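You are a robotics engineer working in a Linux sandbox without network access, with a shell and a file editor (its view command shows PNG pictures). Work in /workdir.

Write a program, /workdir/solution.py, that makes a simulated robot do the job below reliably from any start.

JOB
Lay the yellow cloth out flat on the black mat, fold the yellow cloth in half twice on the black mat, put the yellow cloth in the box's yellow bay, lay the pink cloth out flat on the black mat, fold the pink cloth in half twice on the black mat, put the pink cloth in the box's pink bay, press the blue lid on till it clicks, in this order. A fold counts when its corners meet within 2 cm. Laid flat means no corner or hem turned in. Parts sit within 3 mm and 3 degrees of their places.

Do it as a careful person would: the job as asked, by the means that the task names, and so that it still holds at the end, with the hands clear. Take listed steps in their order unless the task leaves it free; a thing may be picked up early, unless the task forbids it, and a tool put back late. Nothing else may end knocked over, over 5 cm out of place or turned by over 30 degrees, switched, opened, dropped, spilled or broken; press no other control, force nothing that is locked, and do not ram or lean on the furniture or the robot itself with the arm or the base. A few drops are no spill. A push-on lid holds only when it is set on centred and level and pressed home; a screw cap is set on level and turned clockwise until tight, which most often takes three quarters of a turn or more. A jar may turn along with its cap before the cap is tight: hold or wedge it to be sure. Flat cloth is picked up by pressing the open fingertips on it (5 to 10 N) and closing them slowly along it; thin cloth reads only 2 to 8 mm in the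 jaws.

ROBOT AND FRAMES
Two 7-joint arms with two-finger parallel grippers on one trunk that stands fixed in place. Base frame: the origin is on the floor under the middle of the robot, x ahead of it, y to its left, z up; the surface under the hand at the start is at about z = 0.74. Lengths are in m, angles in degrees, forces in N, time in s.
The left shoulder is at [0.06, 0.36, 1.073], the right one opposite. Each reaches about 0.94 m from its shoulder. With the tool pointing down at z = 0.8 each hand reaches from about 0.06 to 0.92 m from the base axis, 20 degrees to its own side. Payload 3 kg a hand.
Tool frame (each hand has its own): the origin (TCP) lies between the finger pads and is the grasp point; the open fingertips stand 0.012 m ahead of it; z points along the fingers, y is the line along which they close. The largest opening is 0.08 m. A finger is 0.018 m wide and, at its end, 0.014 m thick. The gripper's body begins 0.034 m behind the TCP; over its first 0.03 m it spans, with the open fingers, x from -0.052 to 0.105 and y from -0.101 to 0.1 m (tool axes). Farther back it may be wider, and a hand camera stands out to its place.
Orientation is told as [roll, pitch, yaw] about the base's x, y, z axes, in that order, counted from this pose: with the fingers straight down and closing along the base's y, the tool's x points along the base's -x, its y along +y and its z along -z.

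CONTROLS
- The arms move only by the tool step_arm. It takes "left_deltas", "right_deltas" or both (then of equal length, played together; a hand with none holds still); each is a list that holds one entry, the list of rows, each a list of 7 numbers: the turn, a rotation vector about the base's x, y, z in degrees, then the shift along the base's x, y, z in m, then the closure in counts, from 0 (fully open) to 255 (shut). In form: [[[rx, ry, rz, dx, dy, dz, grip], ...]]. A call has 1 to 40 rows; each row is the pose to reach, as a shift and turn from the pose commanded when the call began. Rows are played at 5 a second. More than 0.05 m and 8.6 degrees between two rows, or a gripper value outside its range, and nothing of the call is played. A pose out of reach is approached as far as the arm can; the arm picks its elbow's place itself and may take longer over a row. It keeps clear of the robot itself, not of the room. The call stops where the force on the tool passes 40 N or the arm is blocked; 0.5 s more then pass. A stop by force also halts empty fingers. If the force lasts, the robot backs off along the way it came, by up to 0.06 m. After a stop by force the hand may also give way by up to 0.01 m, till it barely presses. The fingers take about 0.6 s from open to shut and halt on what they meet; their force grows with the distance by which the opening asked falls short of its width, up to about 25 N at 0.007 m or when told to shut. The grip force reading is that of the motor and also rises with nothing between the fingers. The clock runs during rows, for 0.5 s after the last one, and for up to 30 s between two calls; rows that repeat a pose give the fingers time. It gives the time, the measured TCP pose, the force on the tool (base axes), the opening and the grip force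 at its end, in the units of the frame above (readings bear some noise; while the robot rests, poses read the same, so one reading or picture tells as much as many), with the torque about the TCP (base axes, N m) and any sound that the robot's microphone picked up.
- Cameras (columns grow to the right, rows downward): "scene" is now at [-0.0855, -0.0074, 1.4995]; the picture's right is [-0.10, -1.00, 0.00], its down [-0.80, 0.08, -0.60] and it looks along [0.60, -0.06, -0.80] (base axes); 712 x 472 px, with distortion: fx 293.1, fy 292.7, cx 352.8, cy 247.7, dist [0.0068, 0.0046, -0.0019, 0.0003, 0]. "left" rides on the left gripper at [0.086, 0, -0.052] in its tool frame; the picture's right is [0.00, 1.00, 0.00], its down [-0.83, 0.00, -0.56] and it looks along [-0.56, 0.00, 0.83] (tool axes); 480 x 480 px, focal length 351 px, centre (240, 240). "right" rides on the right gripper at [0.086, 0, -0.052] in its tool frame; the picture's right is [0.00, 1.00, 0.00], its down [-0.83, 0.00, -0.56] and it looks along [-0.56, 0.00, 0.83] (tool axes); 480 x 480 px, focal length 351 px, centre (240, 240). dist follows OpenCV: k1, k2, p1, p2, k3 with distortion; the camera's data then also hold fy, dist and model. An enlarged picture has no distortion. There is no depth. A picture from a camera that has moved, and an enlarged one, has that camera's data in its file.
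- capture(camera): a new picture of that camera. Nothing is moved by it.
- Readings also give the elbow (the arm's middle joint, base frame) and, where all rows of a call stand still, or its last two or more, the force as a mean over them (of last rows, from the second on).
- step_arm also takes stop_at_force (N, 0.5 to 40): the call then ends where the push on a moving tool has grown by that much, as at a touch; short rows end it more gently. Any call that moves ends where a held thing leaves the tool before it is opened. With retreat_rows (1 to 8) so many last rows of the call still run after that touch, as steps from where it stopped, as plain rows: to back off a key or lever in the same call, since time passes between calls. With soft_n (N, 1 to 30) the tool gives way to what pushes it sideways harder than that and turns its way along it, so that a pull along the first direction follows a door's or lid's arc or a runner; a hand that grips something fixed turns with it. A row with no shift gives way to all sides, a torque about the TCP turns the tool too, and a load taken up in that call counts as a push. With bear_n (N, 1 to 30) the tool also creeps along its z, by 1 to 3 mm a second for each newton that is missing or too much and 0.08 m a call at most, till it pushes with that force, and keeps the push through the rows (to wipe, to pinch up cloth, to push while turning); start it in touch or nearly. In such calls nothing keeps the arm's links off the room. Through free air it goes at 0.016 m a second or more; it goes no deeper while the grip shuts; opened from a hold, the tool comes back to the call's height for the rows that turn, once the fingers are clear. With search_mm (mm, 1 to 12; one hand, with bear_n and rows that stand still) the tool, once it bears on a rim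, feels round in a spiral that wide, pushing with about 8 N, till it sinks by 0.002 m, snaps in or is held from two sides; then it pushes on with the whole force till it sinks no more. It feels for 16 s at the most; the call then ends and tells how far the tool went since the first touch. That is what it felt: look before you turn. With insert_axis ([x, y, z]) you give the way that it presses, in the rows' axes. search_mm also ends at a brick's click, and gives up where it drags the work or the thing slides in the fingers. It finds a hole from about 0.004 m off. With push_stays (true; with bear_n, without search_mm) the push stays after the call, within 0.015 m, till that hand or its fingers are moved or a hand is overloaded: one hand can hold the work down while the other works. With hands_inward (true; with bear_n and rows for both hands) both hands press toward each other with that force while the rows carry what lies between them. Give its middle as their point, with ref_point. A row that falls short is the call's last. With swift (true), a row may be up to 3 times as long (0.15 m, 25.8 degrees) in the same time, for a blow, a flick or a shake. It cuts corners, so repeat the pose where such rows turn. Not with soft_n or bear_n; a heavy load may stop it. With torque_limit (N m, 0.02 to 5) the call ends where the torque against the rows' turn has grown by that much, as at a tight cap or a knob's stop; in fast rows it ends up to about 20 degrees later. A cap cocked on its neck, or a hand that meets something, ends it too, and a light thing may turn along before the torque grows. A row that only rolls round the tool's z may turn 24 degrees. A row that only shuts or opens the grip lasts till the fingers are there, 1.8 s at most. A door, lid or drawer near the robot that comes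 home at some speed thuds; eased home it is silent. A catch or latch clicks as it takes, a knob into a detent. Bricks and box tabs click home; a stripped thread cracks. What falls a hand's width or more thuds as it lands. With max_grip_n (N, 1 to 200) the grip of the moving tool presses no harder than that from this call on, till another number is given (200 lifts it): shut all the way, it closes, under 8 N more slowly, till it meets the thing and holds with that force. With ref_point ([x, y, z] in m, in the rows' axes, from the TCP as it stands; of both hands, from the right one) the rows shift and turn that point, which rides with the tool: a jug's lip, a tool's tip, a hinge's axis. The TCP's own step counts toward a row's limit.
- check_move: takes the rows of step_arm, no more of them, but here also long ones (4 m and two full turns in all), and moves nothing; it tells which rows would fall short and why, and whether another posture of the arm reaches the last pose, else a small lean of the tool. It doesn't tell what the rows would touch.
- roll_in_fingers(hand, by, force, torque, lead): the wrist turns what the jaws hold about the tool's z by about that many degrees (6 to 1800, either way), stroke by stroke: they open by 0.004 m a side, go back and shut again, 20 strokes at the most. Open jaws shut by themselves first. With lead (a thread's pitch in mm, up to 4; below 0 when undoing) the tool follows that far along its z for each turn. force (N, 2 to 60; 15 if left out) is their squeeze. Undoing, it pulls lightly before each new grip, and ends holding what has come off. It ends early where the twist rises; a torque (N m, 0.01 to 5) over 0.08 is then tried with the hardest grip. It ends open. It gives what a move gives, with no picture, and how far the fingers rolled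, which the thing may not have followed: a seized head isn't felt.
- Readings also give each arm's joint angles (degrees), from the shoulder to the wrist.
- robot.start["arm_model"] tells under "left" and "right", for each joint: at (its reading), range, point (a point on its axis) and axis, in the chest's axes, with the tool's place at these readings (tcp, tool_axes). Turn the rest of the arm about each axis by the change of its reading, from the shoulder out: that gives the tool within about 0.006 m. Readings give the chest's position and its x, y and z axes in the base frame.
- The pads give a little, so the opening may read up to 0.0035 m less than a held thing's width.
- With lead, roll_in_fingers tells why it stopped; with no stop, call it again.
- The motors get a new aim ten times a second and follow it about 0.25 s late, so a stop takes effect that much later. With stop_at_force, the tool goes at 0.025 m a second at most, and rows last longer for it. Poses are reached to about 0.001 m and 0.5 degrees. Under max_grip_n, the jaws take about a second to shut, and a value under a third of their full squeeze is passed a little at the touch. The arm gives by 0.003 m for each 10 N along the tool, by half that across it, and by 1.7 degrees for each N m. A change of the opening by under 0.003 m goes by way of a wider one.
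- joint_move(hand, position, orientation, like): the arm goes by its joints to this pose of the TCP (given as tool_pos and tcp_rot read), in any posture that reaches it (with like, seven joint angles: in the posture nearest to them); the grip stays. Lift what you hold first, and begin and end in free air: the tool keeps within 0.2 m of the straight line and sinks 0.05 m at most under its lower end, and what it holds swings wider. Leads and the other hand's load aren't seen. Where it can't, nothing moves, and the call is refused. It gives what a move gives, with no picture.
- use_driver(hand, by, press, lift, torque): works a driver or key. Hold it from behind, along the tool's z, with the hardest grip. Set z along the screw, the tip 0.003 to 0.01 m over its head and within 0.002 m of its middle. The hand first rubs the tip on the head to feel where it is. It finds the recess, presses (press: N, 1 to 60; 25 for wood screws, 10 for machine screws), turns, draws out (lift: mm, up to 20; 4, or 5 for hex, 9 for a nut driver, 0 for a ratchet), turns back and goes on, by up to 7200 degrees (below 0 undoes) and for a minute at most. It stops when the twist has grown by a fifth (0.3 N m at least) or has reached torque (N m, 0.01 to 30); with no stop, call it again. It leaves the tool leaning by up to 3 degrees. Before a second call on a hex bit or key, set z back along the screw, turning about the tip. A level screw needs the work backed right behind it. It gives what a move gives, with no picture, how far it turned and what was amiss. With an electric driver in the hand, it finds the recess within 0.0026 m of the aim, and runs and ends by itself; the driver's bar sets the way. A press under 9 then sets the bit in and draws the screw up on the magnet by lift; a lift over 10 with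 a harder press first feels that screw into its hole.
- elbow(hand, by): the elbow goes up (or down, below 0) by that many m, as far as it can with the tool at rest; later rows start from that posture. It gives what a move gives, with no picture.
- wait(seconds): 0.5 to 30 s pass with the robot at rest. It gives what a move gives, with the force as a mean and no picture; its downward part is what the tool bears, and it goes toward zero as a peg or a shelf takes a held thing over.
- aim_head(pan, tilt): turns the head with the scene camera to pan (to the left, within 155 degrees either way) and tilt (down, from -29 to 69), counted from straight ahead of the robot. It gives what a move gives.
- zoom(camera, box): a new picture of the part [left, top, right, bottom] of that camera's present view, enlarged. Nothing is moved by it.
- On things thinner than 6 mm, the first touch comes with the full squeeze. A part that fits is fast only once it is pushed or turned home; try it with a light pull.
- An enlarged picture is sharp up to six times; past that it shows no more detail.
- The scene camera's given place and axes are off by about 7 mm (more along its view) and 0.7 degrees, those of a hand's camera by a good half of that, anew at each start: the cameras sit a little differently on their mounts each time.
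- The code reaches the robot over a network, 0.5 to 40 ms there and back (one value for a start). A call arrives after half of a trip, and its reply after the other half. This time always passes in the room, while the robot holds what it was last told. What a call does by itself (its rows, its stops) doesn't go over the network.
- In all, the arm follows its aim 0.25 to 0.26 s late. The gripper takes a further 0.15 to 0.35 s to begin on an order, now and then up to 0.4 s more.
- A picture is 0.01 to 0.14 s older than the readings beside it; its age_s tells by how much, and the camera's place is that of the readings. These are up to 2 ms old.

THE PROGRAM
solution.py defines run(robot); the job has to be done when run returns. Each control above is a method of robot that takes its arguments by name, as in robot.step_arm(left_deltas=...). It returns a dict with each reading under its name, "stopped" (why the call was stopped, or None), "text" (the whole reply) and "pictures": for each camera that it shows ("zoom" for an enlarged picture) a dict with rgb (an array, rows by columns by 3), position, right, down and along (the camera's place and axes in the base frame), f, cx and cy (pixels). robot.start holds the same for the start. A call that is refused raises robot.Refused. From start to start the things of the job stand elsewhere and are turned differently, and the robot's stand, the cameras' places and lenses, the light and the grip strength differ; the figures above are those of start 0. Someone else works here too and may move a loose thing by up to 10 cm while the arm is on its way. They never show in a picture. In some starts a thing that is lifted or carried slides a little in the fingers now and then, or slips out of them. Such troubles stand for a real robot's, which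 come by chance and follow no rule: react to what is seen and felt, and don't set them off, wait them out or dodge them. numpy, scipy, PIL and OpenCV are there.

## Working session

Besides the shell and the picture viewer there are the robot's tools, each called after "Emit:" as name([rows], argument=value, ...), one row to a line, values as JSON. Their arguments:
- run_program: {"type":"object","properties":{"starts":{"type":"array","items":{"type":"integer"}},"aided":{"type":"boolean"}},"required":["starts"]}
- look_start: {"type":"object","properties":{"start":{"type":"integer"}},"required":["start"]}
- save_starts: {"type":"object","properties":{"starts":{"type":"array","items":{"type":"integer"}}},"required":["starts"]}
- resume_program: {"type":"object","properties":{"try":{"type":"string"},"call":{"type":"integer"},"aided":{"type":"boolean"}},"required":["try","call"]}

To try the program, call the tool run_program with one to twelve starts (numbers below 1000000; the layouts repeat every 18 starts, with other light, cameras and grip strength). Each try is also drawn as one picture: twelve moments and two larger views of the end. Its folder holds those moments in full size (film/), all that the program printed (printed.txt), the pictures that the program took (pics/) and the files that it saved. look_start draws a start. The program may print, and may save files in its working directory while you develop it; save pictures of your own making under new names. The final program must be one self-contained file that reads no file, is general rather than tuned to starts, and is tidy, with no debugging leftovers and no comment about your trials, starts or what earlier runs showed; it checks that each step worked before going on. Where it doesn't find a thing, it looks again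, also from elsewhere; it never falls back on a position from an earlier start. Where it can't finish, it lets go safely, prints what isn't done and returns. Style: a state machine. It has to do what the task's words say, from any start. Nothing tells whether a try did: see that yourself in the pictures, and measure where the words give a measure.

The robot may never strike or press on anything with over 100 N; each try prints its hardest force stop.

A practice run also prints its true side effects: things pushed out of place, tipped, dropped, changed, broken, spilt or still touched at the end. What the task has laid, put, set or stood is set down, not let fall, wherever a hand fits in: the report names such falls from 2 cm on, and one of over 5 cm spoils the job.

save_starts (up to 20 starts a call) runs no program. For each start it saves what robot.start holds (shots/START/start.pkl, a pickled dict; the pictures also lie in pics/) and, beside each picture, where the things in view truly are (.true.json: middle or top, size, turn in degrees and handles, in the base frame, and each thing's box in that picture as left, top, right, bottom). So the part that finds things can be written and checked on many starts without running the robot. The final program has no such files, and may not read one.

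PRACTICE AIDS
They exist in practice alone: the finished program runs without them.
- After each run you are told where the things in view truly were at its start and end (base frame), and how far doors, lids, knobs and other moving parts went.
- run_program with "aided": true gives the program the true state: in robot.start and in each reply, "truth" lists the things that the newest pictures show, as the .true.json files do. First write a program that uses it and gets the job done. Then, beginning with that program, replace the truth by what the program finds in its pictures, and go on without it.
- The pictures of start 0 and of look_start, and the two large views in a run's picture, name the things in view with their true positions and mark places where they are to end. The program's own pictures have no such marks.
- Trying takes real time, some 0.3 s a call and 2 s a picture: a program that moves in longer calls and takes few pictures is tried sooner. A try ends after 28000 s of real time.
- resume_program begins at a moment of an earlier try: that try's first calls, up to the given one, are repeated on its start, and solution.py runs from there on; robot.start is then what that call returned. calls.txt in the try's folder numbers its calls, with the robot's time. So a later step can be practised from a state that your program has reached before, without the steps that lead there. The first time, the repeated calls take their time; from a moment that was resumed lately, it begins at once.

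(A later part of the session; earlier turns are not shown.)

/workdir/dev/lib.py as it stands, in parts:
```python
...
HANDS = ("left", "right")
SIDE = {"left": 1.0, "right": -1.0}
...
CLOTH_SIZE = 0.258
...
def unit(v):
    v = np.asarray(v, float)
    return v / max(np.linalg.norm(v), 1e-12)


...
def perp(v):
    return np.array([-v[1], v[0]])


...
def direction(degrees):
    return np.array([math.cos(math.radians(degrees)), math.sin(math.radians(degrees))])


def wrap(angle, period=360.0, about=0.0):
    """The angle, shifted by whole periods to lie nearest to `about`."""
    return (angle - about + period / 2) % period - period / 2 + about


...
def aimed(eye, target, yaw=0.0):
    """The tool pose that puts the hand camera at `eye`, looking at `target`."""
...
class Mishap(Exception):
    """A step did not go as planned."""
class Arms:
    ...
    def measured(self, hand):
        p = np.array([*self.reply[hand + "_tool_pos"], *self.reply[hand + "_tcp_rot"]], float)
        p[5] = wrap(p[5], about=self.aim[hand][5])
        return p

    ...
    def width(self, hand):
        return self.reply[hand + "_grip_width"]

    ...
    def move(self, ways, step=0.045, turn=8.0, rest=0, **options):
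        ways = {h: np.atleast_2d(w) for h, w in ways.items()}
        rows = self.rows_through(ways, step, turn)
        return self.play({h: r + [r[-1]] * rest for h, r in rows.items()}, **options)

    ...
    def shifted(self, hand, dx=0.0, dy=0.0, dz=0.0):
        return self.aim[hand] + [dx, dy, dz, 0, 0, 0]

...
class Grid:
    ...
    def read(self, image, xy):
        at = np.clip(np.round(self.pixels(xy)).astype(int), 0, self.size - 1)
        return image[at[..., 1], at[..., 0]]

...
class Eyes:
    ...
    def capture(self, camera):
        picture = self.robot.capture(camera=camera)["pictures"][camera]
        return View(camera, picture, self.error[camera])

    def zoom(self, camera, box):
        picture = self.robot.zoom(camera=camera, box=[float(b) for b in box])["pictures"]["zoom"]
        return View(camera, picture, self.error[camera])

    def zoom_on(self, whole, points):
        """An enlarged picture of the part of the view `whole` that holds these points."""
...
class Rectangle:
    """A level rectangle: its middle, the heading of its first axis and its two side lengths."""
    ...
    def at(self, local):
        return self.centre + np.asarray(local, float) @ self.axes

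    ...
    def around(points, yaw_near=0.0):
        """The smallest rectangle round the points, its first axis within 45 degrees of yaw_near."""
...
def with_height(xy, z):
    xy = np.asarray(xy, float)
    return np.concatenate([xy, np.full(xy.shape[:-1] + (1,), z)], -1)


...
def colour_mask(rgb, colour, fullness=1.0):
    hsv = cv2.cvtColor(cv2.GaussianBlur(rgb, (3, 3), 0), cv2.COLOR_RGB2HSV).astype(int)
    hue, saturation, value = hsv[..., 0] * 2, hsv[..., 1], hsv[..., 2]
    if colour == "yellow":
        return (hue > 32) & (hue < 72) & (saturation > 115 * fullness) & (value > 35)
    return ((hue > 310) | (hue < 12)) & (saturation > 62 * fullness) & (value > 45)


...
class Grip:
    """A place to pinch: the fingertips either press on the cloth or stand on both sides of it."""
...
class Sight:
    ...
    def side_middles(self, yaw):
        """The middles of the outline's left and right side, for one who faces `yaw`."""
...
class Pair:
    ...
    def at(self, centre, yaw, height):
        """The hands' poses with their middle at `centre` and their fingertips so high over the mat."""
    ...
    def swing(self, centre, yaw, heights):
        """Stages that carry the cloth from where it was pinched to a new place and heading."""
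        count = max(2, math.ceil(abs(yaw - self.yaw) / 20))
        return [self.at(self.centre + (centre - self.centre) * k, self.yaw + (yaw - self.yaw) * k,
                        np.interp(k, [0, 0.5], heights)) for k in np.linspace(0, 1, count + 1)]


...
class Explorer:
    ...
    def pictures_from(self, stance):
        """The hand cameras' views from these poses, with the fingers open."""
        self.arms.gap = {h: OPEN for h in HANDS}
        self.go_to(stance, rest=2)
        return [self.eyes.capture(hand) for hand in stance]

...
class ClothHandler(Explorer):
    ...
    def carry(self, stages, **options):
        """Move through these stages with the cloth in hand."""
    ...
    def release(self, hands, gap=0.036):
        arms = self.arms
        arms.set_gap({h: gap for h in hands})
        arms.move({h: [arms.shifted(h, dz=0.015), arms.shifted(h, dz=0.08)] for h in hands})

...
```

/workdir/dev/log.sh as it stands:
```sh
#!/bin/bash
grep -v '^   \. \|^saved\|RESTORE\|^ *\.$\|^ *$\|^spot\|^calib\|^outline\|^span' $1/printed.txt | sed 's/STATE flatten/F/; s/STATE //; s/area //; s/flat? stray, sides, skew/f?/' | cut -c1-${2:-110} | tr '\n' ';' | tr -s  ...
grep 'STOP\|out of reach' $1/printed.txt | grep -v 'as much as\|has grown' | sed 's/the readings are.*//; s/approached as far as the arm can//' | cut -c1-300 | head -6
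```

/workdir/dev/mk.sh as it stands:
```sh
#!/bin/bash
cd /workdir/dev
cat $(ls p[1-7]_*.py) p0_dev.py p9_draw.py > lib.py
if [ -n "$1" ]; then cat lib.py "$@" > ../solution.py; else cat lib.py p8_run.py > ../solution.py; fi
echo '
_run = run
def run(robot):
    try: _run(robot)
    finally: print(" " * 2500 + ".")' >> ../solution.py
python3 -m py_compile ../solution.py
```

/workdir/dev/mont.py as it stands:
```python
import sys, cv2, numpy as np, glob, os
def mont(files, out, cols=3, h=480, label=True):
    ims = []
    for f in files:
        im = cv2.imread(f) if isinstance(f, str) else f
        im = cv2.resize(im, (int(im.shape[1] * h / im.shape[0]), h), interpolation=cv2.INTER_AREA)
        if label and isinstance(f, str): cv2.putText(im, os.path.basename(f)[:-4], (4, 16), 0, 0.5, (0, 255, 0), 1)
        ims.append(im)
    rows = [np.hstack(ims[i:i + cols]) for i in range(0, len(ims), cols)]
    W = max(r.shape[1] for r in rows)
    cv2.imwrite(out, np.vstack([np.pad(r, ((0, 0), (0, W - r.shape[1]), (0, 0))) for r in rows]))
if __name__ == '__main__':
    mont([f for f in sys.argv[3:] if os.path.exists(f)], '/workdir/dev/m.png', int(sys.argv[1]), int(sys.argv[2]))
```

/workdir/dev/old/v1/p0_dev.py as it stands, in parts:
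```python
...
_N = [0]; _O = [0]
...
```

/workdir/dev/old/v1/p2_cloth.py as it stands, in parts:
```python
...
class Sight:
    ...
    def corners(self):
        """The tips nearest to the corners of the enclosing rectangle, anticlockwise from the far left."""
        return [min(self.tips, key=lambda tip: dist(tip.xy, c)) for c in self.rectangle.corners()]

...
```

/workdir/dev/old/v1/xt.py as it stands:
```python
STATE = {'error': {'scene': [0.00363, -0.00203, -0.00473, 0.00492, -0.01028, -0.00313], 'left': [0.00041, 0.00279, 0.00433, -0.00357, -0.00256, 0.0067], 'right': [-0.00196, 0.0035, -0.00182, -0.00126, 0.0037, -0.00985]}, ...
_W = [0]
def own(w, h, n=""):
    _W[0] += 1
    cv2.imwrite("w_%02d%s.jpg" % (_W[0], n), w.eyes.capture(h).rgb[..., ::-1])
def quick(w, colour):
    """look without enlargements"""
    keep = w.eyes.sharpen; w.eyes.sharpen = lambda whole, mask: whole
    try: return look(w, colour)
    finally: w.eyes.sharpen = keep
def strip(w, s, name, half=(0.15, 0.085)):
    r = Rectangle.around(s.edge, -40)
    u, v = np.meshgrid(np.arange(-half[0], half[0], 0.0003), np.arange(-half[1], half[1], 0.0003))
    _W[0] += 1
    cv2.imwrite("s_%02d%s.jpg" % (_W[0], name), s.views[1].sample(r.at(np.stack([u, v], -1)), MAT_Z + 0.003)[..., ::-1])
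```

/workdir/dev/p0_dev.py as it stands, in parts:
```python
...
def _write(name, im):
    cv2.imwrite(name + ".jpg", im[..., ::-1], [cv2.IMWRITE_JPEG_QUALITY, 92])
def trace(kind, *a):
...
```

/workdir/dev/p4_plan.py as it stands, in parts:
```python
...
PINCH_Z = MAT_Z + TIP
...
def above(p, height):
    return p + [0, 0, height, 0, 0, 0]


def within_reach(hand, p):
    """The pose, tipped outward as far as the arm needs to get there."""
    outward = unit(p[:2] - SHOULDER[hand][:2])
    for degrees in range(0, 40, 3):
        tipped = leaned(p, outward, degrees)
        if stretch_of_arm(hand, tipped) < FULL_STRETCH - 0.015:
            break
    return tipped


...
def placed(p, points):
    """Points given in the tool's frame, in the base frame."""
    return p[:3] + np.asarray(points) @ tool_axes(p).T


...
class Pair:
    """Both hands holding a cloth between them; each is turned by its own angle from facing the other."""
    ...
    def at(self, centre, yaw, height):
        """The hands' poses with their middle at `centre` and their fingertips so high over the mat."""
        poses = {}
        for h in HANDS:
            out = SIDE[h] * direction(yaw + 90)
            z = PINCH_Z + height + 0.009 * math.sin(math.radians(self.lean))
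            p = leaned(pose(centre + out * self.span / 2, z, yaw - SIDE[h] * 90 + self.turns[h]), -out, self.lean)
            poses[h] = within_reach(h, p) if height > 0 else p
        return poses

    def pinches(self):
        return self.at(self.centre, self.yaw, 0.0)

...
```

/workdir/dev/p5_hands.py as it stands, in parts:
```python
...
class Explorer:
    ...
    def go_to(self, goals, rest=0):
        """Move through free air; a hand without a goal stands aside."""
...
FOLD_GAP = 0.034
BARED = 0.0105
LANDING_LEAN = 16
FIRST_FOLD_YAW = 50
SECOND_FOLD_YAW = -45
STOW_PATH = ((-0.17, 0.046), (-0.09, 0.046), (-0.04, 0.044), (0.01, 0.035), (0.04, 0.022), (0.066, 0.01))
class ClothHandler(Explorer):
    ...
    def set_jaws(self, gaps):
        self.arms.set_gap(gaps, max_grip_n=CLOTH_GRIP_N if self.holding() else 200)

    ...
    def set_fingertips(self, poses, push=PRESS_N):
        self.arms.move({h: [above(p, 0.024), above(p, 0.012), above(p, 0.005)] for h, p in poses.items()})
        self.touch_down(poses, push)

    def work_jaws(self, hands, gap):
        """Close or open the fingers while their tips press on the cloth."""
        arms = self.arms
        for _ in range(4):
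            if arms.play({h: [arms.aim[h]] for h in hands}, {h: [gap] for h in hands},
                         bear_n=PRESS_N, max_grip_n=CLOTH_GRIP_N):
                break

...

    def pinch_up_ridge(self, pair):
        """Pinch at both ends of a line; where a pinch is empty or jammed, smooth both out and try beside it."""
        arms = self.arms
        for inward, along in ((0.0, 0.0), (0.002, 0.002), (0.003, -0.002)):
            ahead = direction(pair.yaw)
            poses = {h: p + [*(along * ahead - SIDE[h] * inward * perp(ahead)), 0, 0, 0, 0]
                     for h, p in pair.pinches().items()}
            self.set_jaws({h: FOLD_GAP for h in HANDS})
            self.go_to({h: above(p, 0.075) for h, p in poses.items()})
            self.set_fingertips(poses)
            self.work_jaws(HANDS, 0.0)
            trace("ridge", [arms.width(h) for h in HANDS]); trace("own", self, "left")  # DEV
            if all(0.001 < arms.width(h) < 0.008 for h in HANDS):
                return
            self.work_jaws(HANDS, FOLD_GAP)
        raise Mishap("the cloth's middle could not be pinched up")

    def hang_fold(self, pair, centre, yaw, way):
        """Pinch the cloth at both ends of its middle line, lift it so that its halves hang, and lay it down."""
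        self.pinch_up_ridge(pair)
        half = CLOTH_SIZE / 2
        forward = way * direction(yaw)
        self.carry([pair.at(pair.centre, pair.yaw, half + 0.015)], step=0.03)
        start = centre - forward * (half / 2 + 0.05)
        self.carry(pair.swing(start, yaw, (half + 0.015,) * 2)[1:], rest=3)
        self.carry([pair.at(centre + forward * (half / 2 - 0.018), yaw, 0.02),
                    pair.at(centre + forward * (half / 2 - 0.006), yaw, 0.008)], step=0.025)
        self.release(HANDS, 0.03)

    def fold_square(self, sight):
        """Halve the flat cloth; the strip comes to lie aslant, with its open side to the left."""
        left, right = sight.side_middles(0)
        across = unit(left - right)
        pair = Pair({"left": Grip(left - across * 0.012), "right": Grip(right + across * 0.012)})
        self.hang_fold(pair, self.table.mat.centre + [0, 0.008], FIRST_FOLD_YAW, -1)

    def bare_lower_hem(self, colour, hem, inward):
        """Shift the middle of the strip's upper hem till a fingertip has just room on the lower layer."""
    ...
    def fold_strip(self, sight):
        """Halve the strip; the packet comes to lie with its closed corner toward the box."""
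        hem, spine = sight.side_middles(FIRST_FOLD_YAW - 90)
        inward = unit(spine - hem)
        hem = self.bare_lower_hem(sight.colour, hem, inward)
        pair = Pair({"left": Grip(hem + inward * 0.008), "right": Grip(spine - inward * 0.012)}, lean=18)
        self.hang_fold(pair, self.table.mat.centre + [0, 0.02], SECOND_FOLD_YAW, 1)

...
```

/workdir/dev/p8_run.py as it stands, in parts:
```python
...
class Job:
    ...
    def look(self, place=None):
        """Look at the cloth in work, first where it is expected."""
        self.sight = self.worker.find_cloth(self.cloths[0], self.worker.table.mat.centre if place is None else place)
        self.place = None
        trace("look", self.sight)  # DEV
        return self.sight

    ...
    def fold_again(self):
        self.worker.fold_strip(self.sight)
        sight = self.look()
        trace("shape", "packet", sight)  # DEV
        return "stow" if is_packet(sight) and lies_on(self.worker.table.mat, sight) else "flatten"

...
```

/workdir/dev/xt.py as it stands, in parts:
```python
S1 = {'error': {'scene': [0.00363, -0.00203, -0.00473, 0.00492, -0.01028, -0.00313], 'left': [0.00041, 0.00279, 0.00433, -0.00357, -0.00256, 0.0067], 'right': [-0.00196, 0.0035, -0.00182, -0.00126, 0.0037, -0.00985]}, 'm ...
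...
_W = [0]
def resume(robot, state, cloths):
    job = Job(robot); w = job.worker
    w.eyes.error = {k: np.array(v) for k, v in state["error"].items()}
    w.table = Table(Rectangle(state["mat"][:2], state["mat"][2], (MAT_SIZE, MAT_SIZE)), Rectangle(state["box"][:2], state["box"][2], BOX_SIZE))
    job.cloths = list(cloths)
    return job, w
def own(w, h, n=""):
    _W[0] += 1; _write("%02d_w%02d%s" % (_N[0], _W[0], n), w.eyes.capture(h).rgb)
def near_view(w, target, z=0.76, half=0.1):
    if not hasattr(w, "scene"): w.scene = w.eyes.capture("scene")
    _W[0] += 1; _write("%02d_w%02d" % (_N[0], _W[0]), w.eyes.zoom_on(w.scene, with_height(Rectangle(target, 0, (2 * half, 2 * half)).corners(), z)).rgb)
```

View /workdir/dev/m.png

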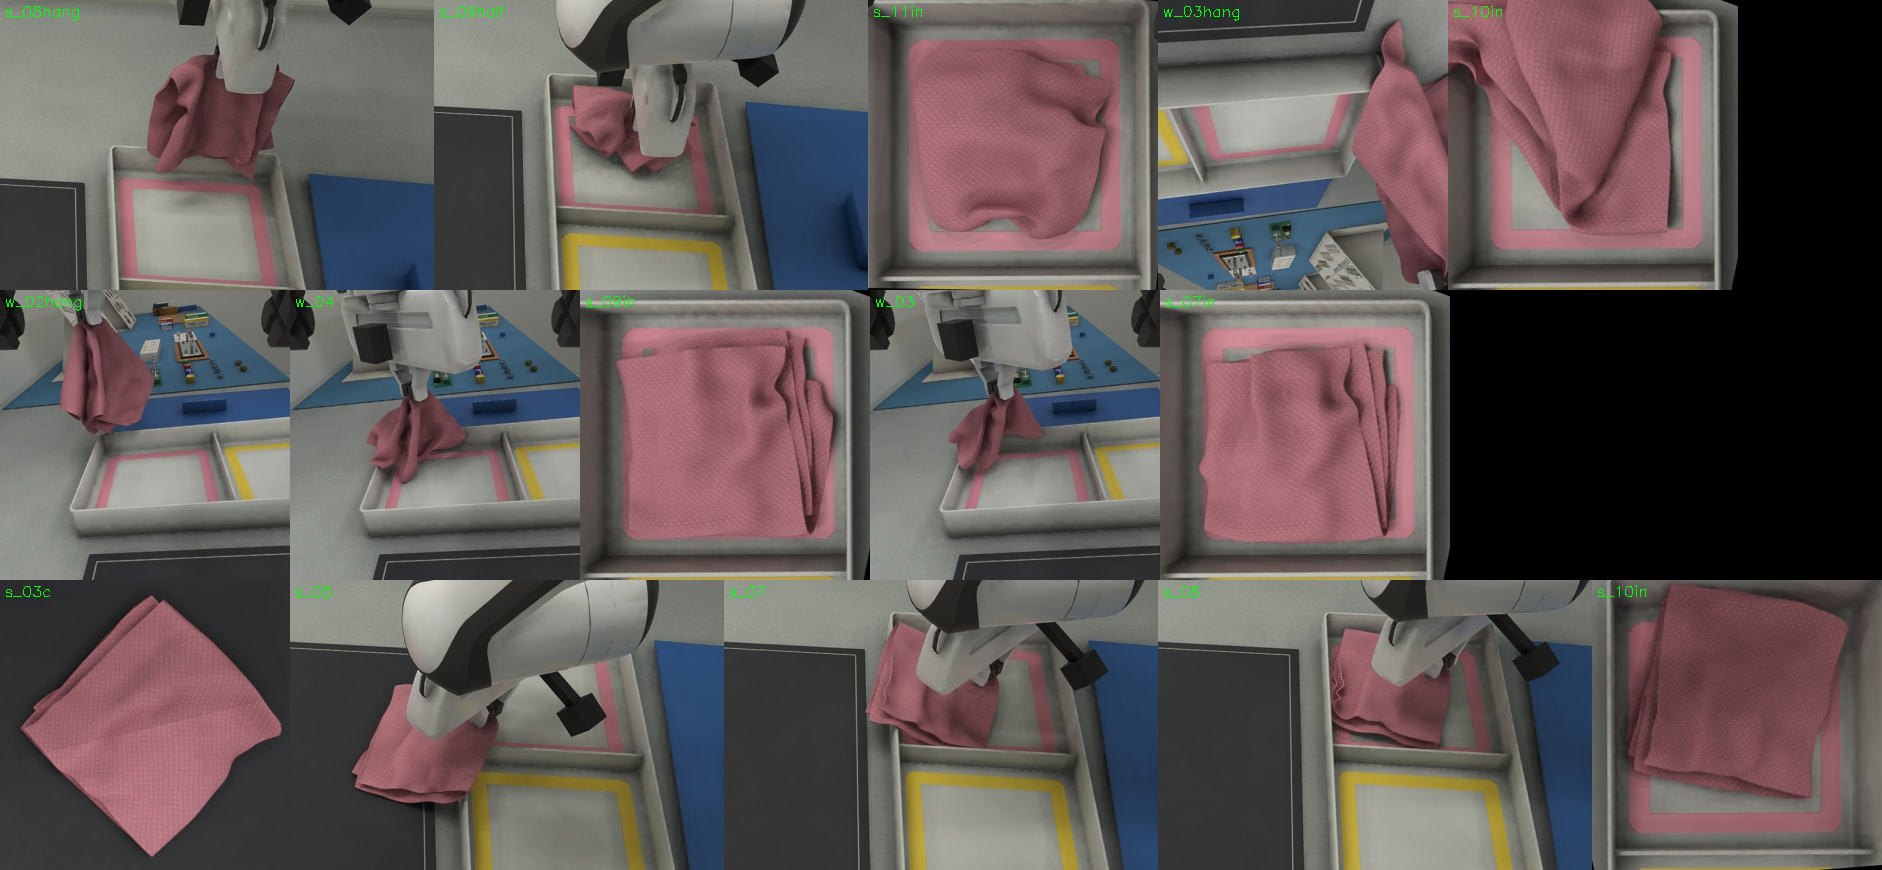

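```bash
cd /workdir/dev; python3 - <<'E'
import re
s=open('p5_hands.py').read()
s=s.replace('''        self.arms.move({h: [above(p, 0.024), above(p, 0.012), above(p, 0.005)] for h, p in poses.items()})
''','''        self.arms.move({h: [drawn_back(p, d) for d in (0.024, 0.012, 0.005)] for h, p in poses.items()})
''')
s=s.replace('''        pair = Pair({"left": Grip(hem + inward * 0.008), "right": Grip(spine - inward * 0.012)}, lean=18)
''','''        pair = Pair({"left": Grip(hem + inward * HEM_INSET), "right": Grip(spine - inward * 0.012)}, lean=HEM_LEAN)
''')
s=s.replace('''BARED = 0.0105
''','''BARED = 0.0105
HEM_INSET = 0.006
HEM_LEAN = 22
''')
open('p5_hands.py','w').write(s)
s=open('p4_plan.py').read()
s=s.replace('''def within_reach(hand, p):''','''def drawn_back(p, distance):
    """The pose, moved back along its fingers."""
    return np.array([*placed(p, [0, 0, -distance]), *p[3:]])


def within_reach(hand, p):''')
s=s.replace("z = PINCH_Z + height + 0.009 * math.sin(math.radians(self.lean))","z = PINCH_Z + height + 0.008 * math.sin(math.radians(self.lean))")
open('p4_plan.py','w').write(s)
E
cat > e33.py <<'E'
def run(robot):
    job, w = resume(robot, S1, ["pink"]); arms = w.arms
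    s = job.look()
    hem, spine = s.side_middles(FIRST_FOLD_YAW - 90); inward = unit(spine - hem)
    hem = w.bare_lower_hem("pink", hem, inward)
    keep = []
    for inset in (0.006, 0.010, 0.003, 0.008, 0.006):
        pair = Pair({"left": Grip(hem + inward * inset), "right": Grip(spine - inward * 0.012)}, lean=22)
        poses = pair.pinches()
        w.set_jaws({h: FOLD_GAP for h in HANDS}); w.go_to({h: above(p, 0.075) for h, p in poses.items()})
        w.set_fingertips(poses); v0 = w.eyes.zoom("left", [130, 200, 350, 420]); _write("%02d_a%d" % (len(keep) + 2, inset * 1000), v0.rgb)
        print("off", inset, (arms.measured("left") - poses["left"]).round(4))
        w.work_jaws(HANDS, 0.0); v1 = w.eyes.zoom("left", [130, 200, 350, 420]); _write("%02d_b%d" % (len(keep) + 2, inset * 1000), v1.rgb)
        print("widths", [arms.width(h) for h in HANDS], (arms.measured("left") - poses["left"]).round(4))
        keep.append(dict(v0=v0, v1=v1, hem=hem, inward=inward))
        w.work_jaws(HANDS, FOLD_GAP)
        arms.move({h: [arms.shifted(h, dz=0.015), arms.shifted(h, dz=0.06)] for h in HANDS})
        hem = w.bare_lower_hem("pink", hem, inward)
    trace("save", "cusp", dict(keep=keep))
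E
./mk.sh p8_run.py xt.py e33.py; sed -n '250,258p' ../runs/046_start1/calls.txt | cut -c1-150
```

```text
250 290.0 s step_arm
251 291.1 s step_arm
252 292.2 s step_arm
253 295.5 s step_arm
254 295.5 s capture
255 295.6 s capture
256 295.7 s zoom
257 295.7 s zoom
258 295.8 s zoom
```

Emit:
resume_program(try="046_start1", call=254)

```text
start 1: the program ran to its end; ended at 510 s after 209 calls; force stops 1, the hardest at 40 N; side effects: none; picture: runs/047_start1/film.png
truly, at the start (base frame, m): yellow cloth middle [0.449, 0.402, 0.761]; black mat top [0.545, 0.07, 0.742], turned -90.0 degrees; box's yellow bay top [0.467, -0.205, 0.744], turned -90.0 degrees; pink cloth middle [0.72, 0.404, 0.755]; box's pink bay top [0.642, -0.205, 0.744], turned -90.0 degrees; blue lid middle [0.555, -0.412, 0.757], turned -93.0 degrees; grey wipe box middle [0.555, -0.205, 0.76], turned -90.0 degrees; folded work t-shirt middle [0.575, 0.728, 0.769], turned -89.0 degrees; folded work t-shirt middle [0.571, 0.718, 0.749], turned -91.0 degrees
truly, at the end (base frame, m): yellow cloth middle [0.449, 0.402, 0.761]; black mat top [0.545, 0.07, 0.742], turned -90.0 degrees; box's yellow bay top [0.467, -0.205, 0.744], turned -90.0 degrees; pink cloth middle [0.538, 0.08, 0.748]; box's pink bay top [0.642, -0.205, 0.744], turned -90.0 degrees; blue lid middle [0.555, -0.412, 0.757], turned -93.0 degrees; grey wipe box middle [0.555, -0.205, 0.76], turned -90.0 degrees; ring nut middle [0.49, -0.625, 0.744], turned -90.0 degrees; yellow knob middle [0.565, -0.615, 0.749], turned -160.0 degrees; thumb nut middle [0.425, -0.66, 0.746], turned -90.0 degrees; ring nut middle [0.49, -0.672, 0.744], turned -90.0 degrees; blue knob middle [0.565, -0.667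, 0.749], turned -110.0 degrees; thumb nut middle [0.425, -0.72, 0.746], turned -90.0 degrees; ring nut middle [0.49, -0.719, 0.744], turned -90.0 degrees; red knob middle [0.565, -0.719, 0.749], turned -50.0 degrees; ring nut middle [0.49, -0.766, 0.744], turned -90.0 degrees
                                                                                                                                                                                                                                                                                                                                                                                                                                                                                                                                                                                                                                                                                                                                                                                                                                                                                                                                                                                                                                                                                                                                                                                                                                                                                                                                                                                                                                                                                                                                                                                                                                                                                                                                                                                                                                                                                                                                                                                                                                                                                                                                                                                                          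                                                                                                                                                                                                                                                                                                                                                                                        .
```

```bash
cd /workdir/dev; d=../runs/047_start1; ./log.sh $d; python3 mont.py 5 370 $d/0?_a*.jpg $d/0?_b*.jpg
```

```text
 0.0323 [0.2585 0.1272] yaw -39 fill 0.983 at [0.538 0.076];bared 0.001;bared 0.0062;bared 0.0101;off 0.006 [-0.0012 -0.0012 0.0013 -0.1 0.5 0.0877];widths [0.0033, 0.0031] [-0.0016 -0.0022 0.0013 0.1 0.2 -0.0123];bared 0.0092;off 0.01 [ 0.0008 0.0011 0.0012 0.1 0.4 -0.1123];widths [0.004, 0.0042] [ 0.0003 0.0005 0.0017 0.2 0.2 -0.1123];bared 0.0089;bared 0.0075;bared 0.0097;off 0.003 [ 0.001 0.0015 0.0006 0. -0.1 -0.2123];widths [0.0057, 0.0048] [ 1.300e-03 5.000e-04 -2.000e-04 0.000e+00 -0.000e+00 -2.123e-01];bared 0.006;bared 0.0077;bared 0.0074;bared 0.0102;off 0.008 [ 0.0008 0.0021 0.0011 -0.1 0.3 0.3877];widths [0.0061, 0.0053] [ 0.0007 0.001 0.0015 -0.1 0.4 0.2877];bared 0.0084;bared 0.0074;bared 0.0083;bared 0.0091;off 0.006 [0.0006 0.001 0.0011 0. 0.4 0.3877];widths [0.0058, 0.0042] [-1.000e-04 3.000e-04 1.400e-03 1.000e-01 -0.000e+00 2.877e-01];bared 0.0079;bared 0.0074;bared 0.0082;bared 0.0085;bared 0.0089;bared 0.0114;

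   . t=378.8 r152 L [0.577, 0.122, 0.757] [0, -22, -130] F[0, 0, 1] w0.0310 g1 R [0.506, 0.036, 0.759] [0, -22, 50] F[0, -1, 1] w0.0335 g0 {'bear_n': 5, 'max_grip_n': 9} STOP:stopped in row 1 (left hand): the force on the tool passed its limit at 40 N (
```

View /workdir/dev/m.png

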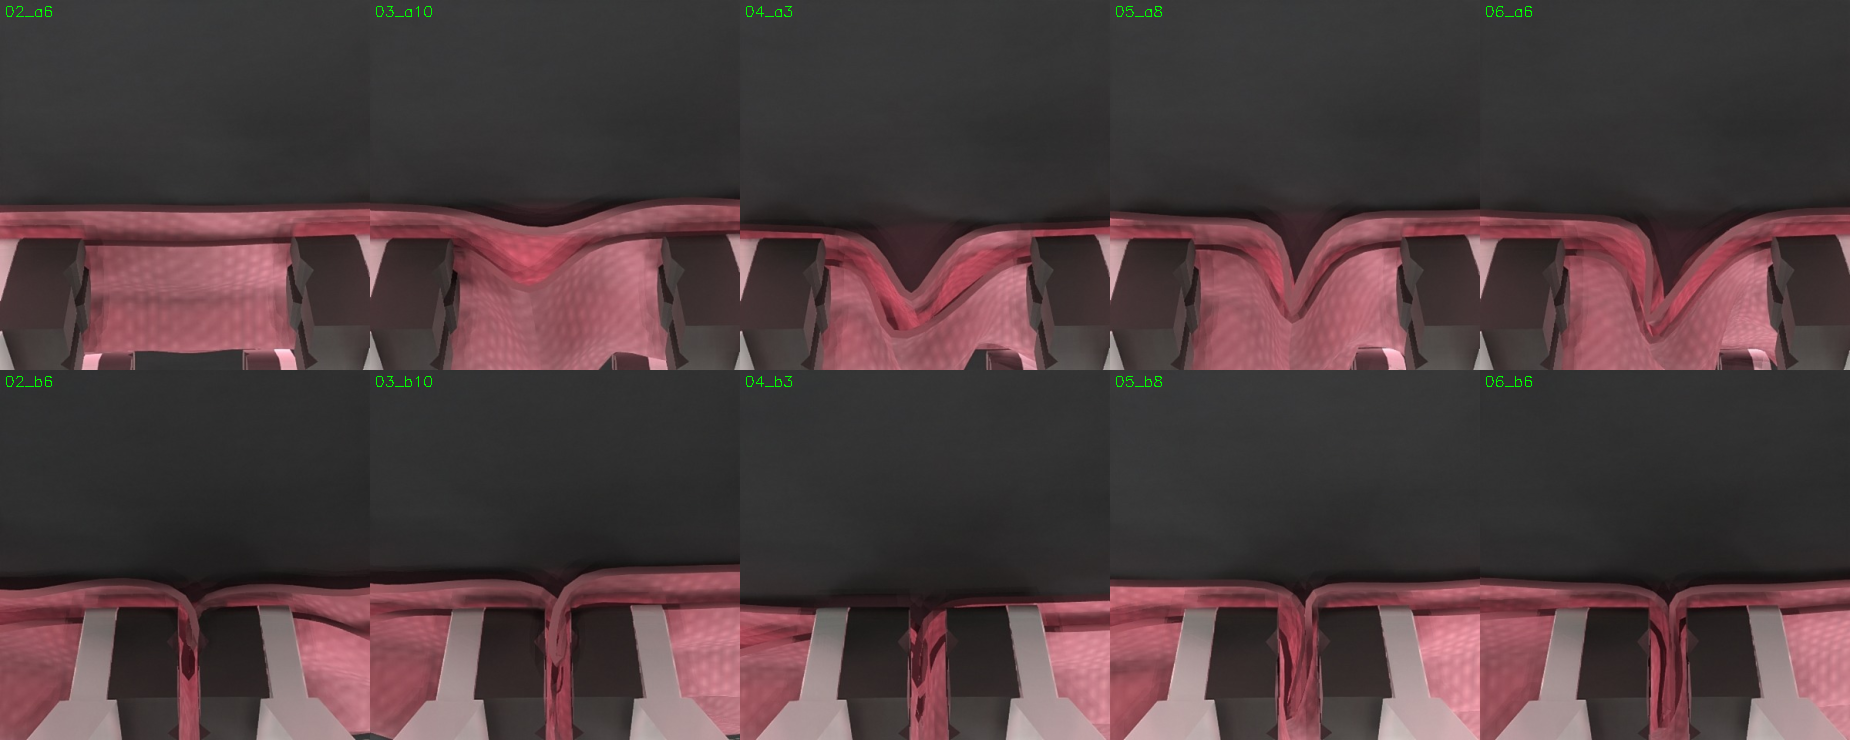

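```bash
cd /workdir/dev; cat >> p2_cloth.py <<'E'


def cusp_depth(view, colour):
    """How far (as a share of a close view of the shut fingertips) the outermost hem is drawn in between them."""
    rgb = cv2.GaussianBlur(view.rgb, (5, 5), 0)
    chroma = np.ptp(rgb, axis=2) * colour_mask(rgb, colour)
    if not chroma.any():
        return 0.0
    cloth = chroma > 0.5 * np.median(chroma[chroma > 0])
    edge = np.where(cloth.any(0), cloth.argmax(0), np.nan) / len(cloth)
    reach = len(edge) // 8
    dips = edge[reach:-reach] - np.maximum(edge[:-2 * reach], edge[2 * reach:])
    return float(np.nan_to_num(dips)[2 * reach:-2 * reach].max())
E
./mk.sh; cat > t2.py <<'E'
import sys,glob; from lib import *
class V: pass
for f in sorted(glob.glob("../runs/047_start1/0?_[ab]*.jpg")+glob.glob("../runs/04[2-6]*/*own*.jpg")):
    v=V(); v.rgb=cv2.imread(f)[...,::-1].copy()
    c="yellow" if colour_mask(v.rgb,"yellow").mean()>0.05 else "pink"
    print(f[8:],c[0],round(cusp_depth(v,c),3),end="; ")
E
python3 t2.py; python3 mont.py 8 230 ../runs/04[2-6]*/*own*.jpg
```

```text
044_start1/01_own04r.jpg p 0.023; 046_start1/01_own01l.jpg p 0.035; 046_start1/02_own05l.jpg p 0.0; 047_start1/02_a6.jpg p 0.002; 047_start1/02_b6.jpg p 0.05; 047_start1/03_a10.jpg p 0.025; 047_start1/03_b10.jpg p 0.042; 047_start1/04_a3.jpg p 0.142; 047_start1/04_b3.jpg p 0.0; 047_start1/05_a8.jpg p 0.154; 047_start1/05_b8.jpg p 0.05; 047_start1/06_a6.jpg p 0.142; 047_start1/06_b6.jpg p 0.046; 
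```

View /workdir/dev/m.png

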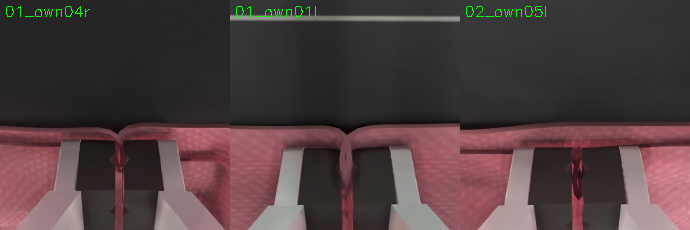

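```bash
cd /workdir/dev; python3 - <<'E'
s=open('p2_cloth.py').read()
s=s[:s.index('def cusp_depth')]+'''def hem_left_lying(view, colour):
    """Whether a close view of the shut fingertips shows a hem that runs straight past them, not in between them."""
    rgb = cv2.GaussianBlur(view.rgb, (5, 5), 0)
    chroma = np.ptp(rgb, axis=2) * colour_mask(rgb, colour)
    cloth = chroma > 0.5 * np.median(chroma[chroma > 0] if chroma.any() else 0)
    edge = np.where(cloth.any(0), cloth.argmax(0), np.nan) / len(cloth)
    reach = len(edge) // 8
    dips = edge[reach:-reach] - np.maximum(edge[:-2 * reach], edge[2 * reach:])
    trace("cusp", dips[2 * reach:-2 * reach].max())  # DEV
    return bool(dips[2 * reach:-2 * reach].max() < 0.012)
'''
open('p2_cloth.py','w').write(s)
s=open('p5_hands.py').read()
a=s.index('    def pinch_up_ridge'); b=s.index('        half = CLOTH_SIZE / 2\n        forward = way')
s=s[:a]+'''    def pinch_up_ridge(self, pair, colour):
        """Pinch at both ends of a line; where a pinch is empty, jammed or short of a layer, undo both and shift it."""
        arms, ahead = self.arms, direction(pair.yaw)
        poses = pair.pinches()
        for along in (0.002, -0.004, 0.002, 0.0):
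            self.set_jaws({h: FOLD_GAP for h in HANDS})
            self.go_to({h: above(p, 0.075) for h, p in poses.items()})
            self.set_fingertips(poses)
            self.work_jaws(HANDS, 0.0)
            trace("ridge", [arms.width(h) for h in HANDS]); trace("own", self, "left")  # DEV
            inward = {h: 0.002 * (arms.width(h) < 0.001) for h in HANDS}
            if hem_left_lying(self.eyes.zoom("left", FINGERTIPS), colour):
                inward["left"] = -0.002
            if not any(inward.values()) and max(map(arms.width, HANDS)) < 0.008:
                return
            self.work_jaws(HANDS, FOLD_GAP)
            poses = {h: p + [*(along * ahead - SIDE[h] * inward[h] * perp(ahead)), 0, 0, 0, 0] for h, p in poses.items()}
        raise Mishap("the cloth's middle could not be pinched up")

    def hang_fold(self, pair, colour, centre, yaw, way):
        """Pinch the cloth at both ends of its middle line, lift it so that its halves hang, and lay it down."""
        self.pinch_up_ridge(pair, colour)
'''+s[b:]
s=s.replace("self.hang_fold(pair, self.table","self.hang_fold(pair, sight.colour, self.table")
s=s.replace("HEM_LEAN = 22\n","HEM_LEAN = 22\nFINGERTIPS = (130, 200, 350, 420)\n").replace("BARED = 0.0105","BARED = 0.0095").replace("HEM_INSET = 0.006","HEM_INSET = 0.0055")
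open('p5_hands.py','w').write(s)
E
cat > e34.py <<'E'
def run(robot):
    job, w = resume(robot, S1, ["pink"])
    job.look(); print(job.fold_again())
    trace("corner", w, job.sight, Rectangle.around(job.sight.edge, SECOND_FOLD_YAW).corners()[1])
E
./mk.sh p8_run.py xt.py e34.py
```

```text
(no output)
```

Emit:
resume_program(try="046_start1", call=254)

```text
start 1: the program ran to its end; ended at 358 s after 61 calls; force stops 0; side effects: none; picture: runs/048_start1/film.png
truly, at the start (base frame, m): yellow cloth middle [0.449, 0.402, 0.761]; black mat top [0.545, 0.07, 0.742], turned -90.0 degrees; box's yellow bay top [0.467, -0.205, 0.744], turned -90.0 degrees; pink cloth middle [0.72, 0.404, 0.755]; box's pink bay top [0.642, -0.205, 0.744], turned -90.0 degrees; blue lid middle [0.555, -0.412, 0.757], turned -93.0 degrees; grey wipe box middle [0.555, -0.205, 0.76], turned -90.0 degrees; folded work t-shirt middle [0.575, 0.728, 0.769], turned -89.0 degrees; folded work t-shirt middle [0.571, 0.718, 0.749], turned -91.0 degrees
truly, at the end (base frame, m): yellow cloth middle [0.449, 0.402, 0.761]; black mat top [0.545, 0.07, 0.742], turned -90.0 degrees; box's yellow bay top [0.467, -0.205, 0.744], turned -90.0 degrees; pink cloth middle [0.551, 0.083, 0.751]; box's pink bay top [0.642, -0.205, 0.744], turned -90.0 degrees; blue lid middle [0.555, -0.412, 0.757], turned -93.0 degrees; ring nut middle [0.49, -0.625, 0.744], turned -90.0 degrees; yellow knob middle [0.565, -0.615, 0.749], turned -160.0 degrees; thumb nut middle [0.425, -0.66, 0.746], turned -90.0 degrees; ring nut middle [0.49, -0.672, 0.744], turned -90.0 degrees; blue knob middle [0.565, -0.667, 0.749], turned -110.0 degrees; thumb nut middle [0.425, -0.72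, 0.746], turned -90.0 degrees; ring nut middle [0.49, -0.719, 0.744], turned -90.0 degrees; red knob middle [0.565, -0.719, 0.749], turned -50.0 degrees; ring nut middle [0.49, -0.766, 0.744], turned -90.0 degrees; grey wipe box middle [0.555, -0.205, 0.76], turned -90.0 degrees
                                                                                                                                                                                                                                                                                                                                                                                                                                                                                                                                                                                                                                                                                                                                                                                                                                                                                                                                                                                                                                                                                                                                                                                                                                                                                                                                                                                                                                                                                                                                                                                                                                                                                                                                                                                                                                                                                                                                                                                                                                                                                                                                                                                                       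                                                                                                                                                                                                                                                                                                                                                                                           .
```

```bash
cd /workdir/dev; d=$(ls -d ../runs/* | tail -1); ./log.sh $d; python3 mont.py 3 480 $d/*own*.jpg $d/*packet.jpg $d/*corner.jpg; tail -n 22 $d/calls.txt | tr '\n' ';'
```

```text
 0.0323 [0.2586 0.1271] yaw -39 fill 0.983 at [0.538 0.076];bared 0.0008;bared 0.0048;bared 0.0068;bared 0.0094;ridge [0.0032, 0.0025];cusp 0.0187; 0.0151 [0.1261 0.127 ] yaw -44 fill 0.942 at [0.547 0.084];stow;

294 329.6 s capture;295 329.6 s zoom;296 331.1 s step_arm;297 333.8 s step_arm;298 335.1 s step_arm;299 336.2 s step_arm;300 340.1 s step_arm;301 340.1 s zoom;302 340.2 s zoom;303 342.5 s step_arm;304 344.4 s step_arm;305 346.9 s step_arm;306 348.0 s step_arm;307 349.3 s step_arm;308 352.8 s step_arm;309 352.8 s capture;310 352.8 s capture;311 352.9 s zoom;312 353.1 s zoom;313 357.6 s step_arm;314 357.6 s capture;315 357.7 s zoom;
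```

View /workdir/dev/m.png

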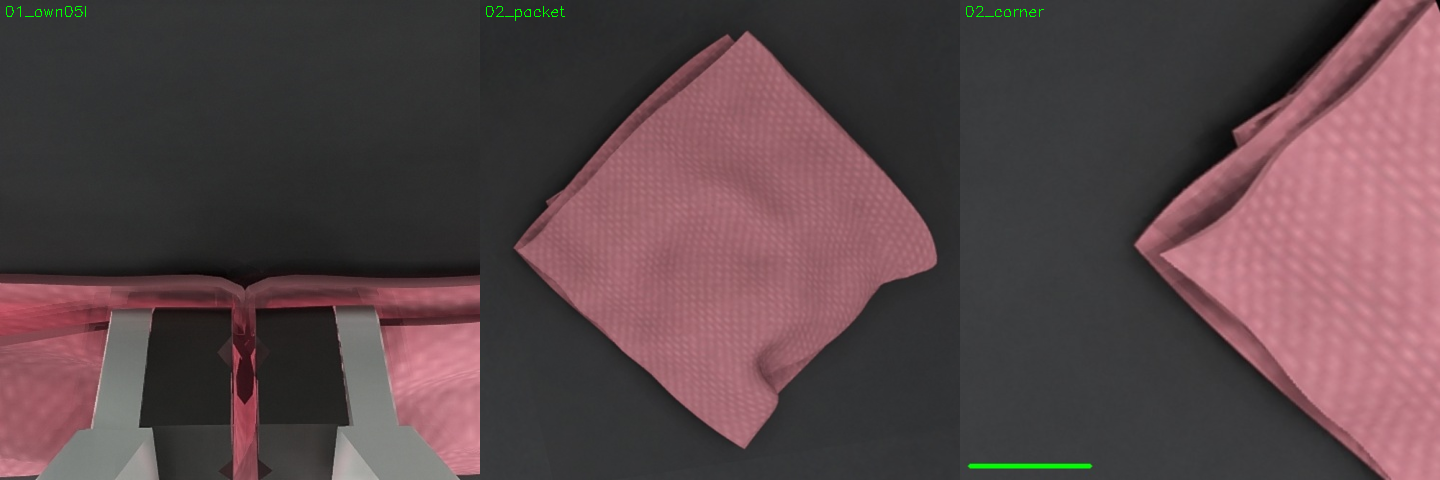

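```bash
cd /workdir/dev; cat >> xt.py <<'E'
def side_view(w, c, az, h="left", elev=25, d=0.2, half=0.075, z=0.748):
    eye = np.array([*(c + direction(az) * d * math.cos(math.radians(elev))), z + d * math.sin(math.radians(elev))])
    w.pictures_from({h: aimed(eye, [*c, z], wrap(az + 180, 360, -SIDE[h] * 45))})
    v = w.eyes.capture(h); v = w.eyes.zoom_on(v, with_height(np.array([c + perp(direction(az)) * half, c - perp(direction(az)) * half]), z))
    _W[0] += 1; _write("%02d_w%02d" % (_N[0], _W[0]), v.rgb[::-1, ::-1][120:360])
E
cat > e35.py <<'E'
def run(robot):
    job, w = resume(robot, S1, ["pink"]); arms = w.arms
    pair = Pair({h: Grip(arms.aim[h][:2]) for h in HANDS}, lean=22)
    half = CLOTH_SIZE / 2; yaw = SECOND_FOLD_YAW; forward = direction(yaw); centre = w.table.mat.centre + [0, 0.02]
    w.carry([pair.at(pair.centre, pair.yaw, 0.03)], step=0.03); own(w, "left"); own(w, "right")
    w.carry([pair.at(pair.centre, pair.yaw, half + 0.015)], step=0.03); own(w, "left")
    start = centre - forward * (half / 2 + 0.05)
    w.carry(pair.swing(start, yaw, (half + 0.015,) * 2)[1:], rest=3); near_view(w, start, 0.81, 0.08)
    a = pair.at(start, yaw, half + 0.015); b = pair.at(centre + forward * (half / 2 - 0.018), yaw, 0.02)
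    for k in (0.35, 0.7):
        w.carry([{h: a[h] + (b[h] - a[h]) * k for h in HANDS}], step=0.025); near_view(w, start + forward * 0.07, 0.78, 0.08)
    w.carry([b, pair.at(centre + forward * (half / 2 - 0.006), yaw, 0.008)], step=0.025); near_view(w, centre, 0.76, 0.08)
    w.release(HANDS, 0.03)
    s = job.look(); trace("shape", "packet", s)
    r = Rectangle.around(s.edge, SECOND_FOLD_YAW)
    side_view(w, r.at([0, 0.06]), 45); side_view(w, r.at([-0.06, 0]), 135)
E
./mk.sh p8_run.py xt.py e35.py
```

```text
(no output)
```

Emit:
resume_program(try="048_start1", call=302)

```text
start 1: the program ran to its end; ended at 360 s after 31 calls; force stops 0; side effects: none; picture: runs/049_start1/film.png
truly, at the start (base frame, m): yellow cloth middle [0.449, 0.402, 0.761]; black mat top [0.545, 0.07, 0.742], turned -90.0 degrees; box's yellow bay top [0.467, -0.205, 0.744], turned -90.0 degrees; pink cloth middle [0.72, 0.404, 0.755]; box's pink bay top [0.642, -0.205, 0.744], turned -90.0 degrees; blue lid middle [0.555, -0.412, 0.757], turned -93.0 degrees; grey wipe box middle [0.555, -0.205, 0.76], turned -90.0 degrees; folded work t-shirt middle [0.575, 0.728, 0.769], turned -89.0 degrees; folded work t-shirt middle [0.571, 0.718, 0.749], turned -91.0 degrees
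truly, at the end (base frame, m): yellow cloth middle [0.449, 0.402, 0.761]; black mat top [0.545, 0.07, 0.742], turned -90.0 degrees; box's yellow bay top [0.467, -0.205, 0.744], turned -90.0 degrees; pink cloth middle [0.516, 0.08, 0.754]; box's pink bay top [0.642, -0.205, 0.744], turned -90.0 degrees; blue lid middle [0.555, -0.412, 0.757], turned -93.0 degrees; ring nut middle [0.49, -0.625, 0.744], turned -90.0 degrees; yellow knob middle [0.565, -0.615, 0.749], turned -160.0 degrees; thumb nut middle [0.425, -0.66, 0.746], turned -90.0 degrees; ring nut middle [0.49, -0.672, 0.744], turned -90.0 degrees; blue knob middle [0.565, -0.667, 0.749], turned -110.0 degrees; thumb nut middle [0.425, -0.72, 0.746], turned -90.0 degrees; ring nut middle [0.49, -0.719, 0.744], turned -90.0 degrees; red knob middle [0.565, -0.719, 0.749], turned -50.0 degrees; grey wipe box middle [0.555, -0.205, 0.76], turned -90.0 degrees; ring nut middle [0.49, -0.766, 0.744], turned -90.0 degrees
                                                                                                                                                                                                                                                                                                                                                                                                                                                                                                                                                                                                                                                                                                                                                                                                                                                                                                                                                                                                                                                                                                                                                                                                                                                                                                                                                                                                                                                             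                                                                                                                                                                                                                                                                                                                                                                                                                                                                                                                                                                                                                                                                                                                                                                                                                                                                                                                                                                                                                                                                                                                                     .
```

```bash
cd /workdir/dev; d=$(ls -d ../runs/* | tail -1); ./log.sh $d; python3 mont.py 4 330 $d/*.jpg
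```

```text
 0.0184 [0.1653 0.1491] yaw 40 fill 0.748 at [0.519 0.082];
```

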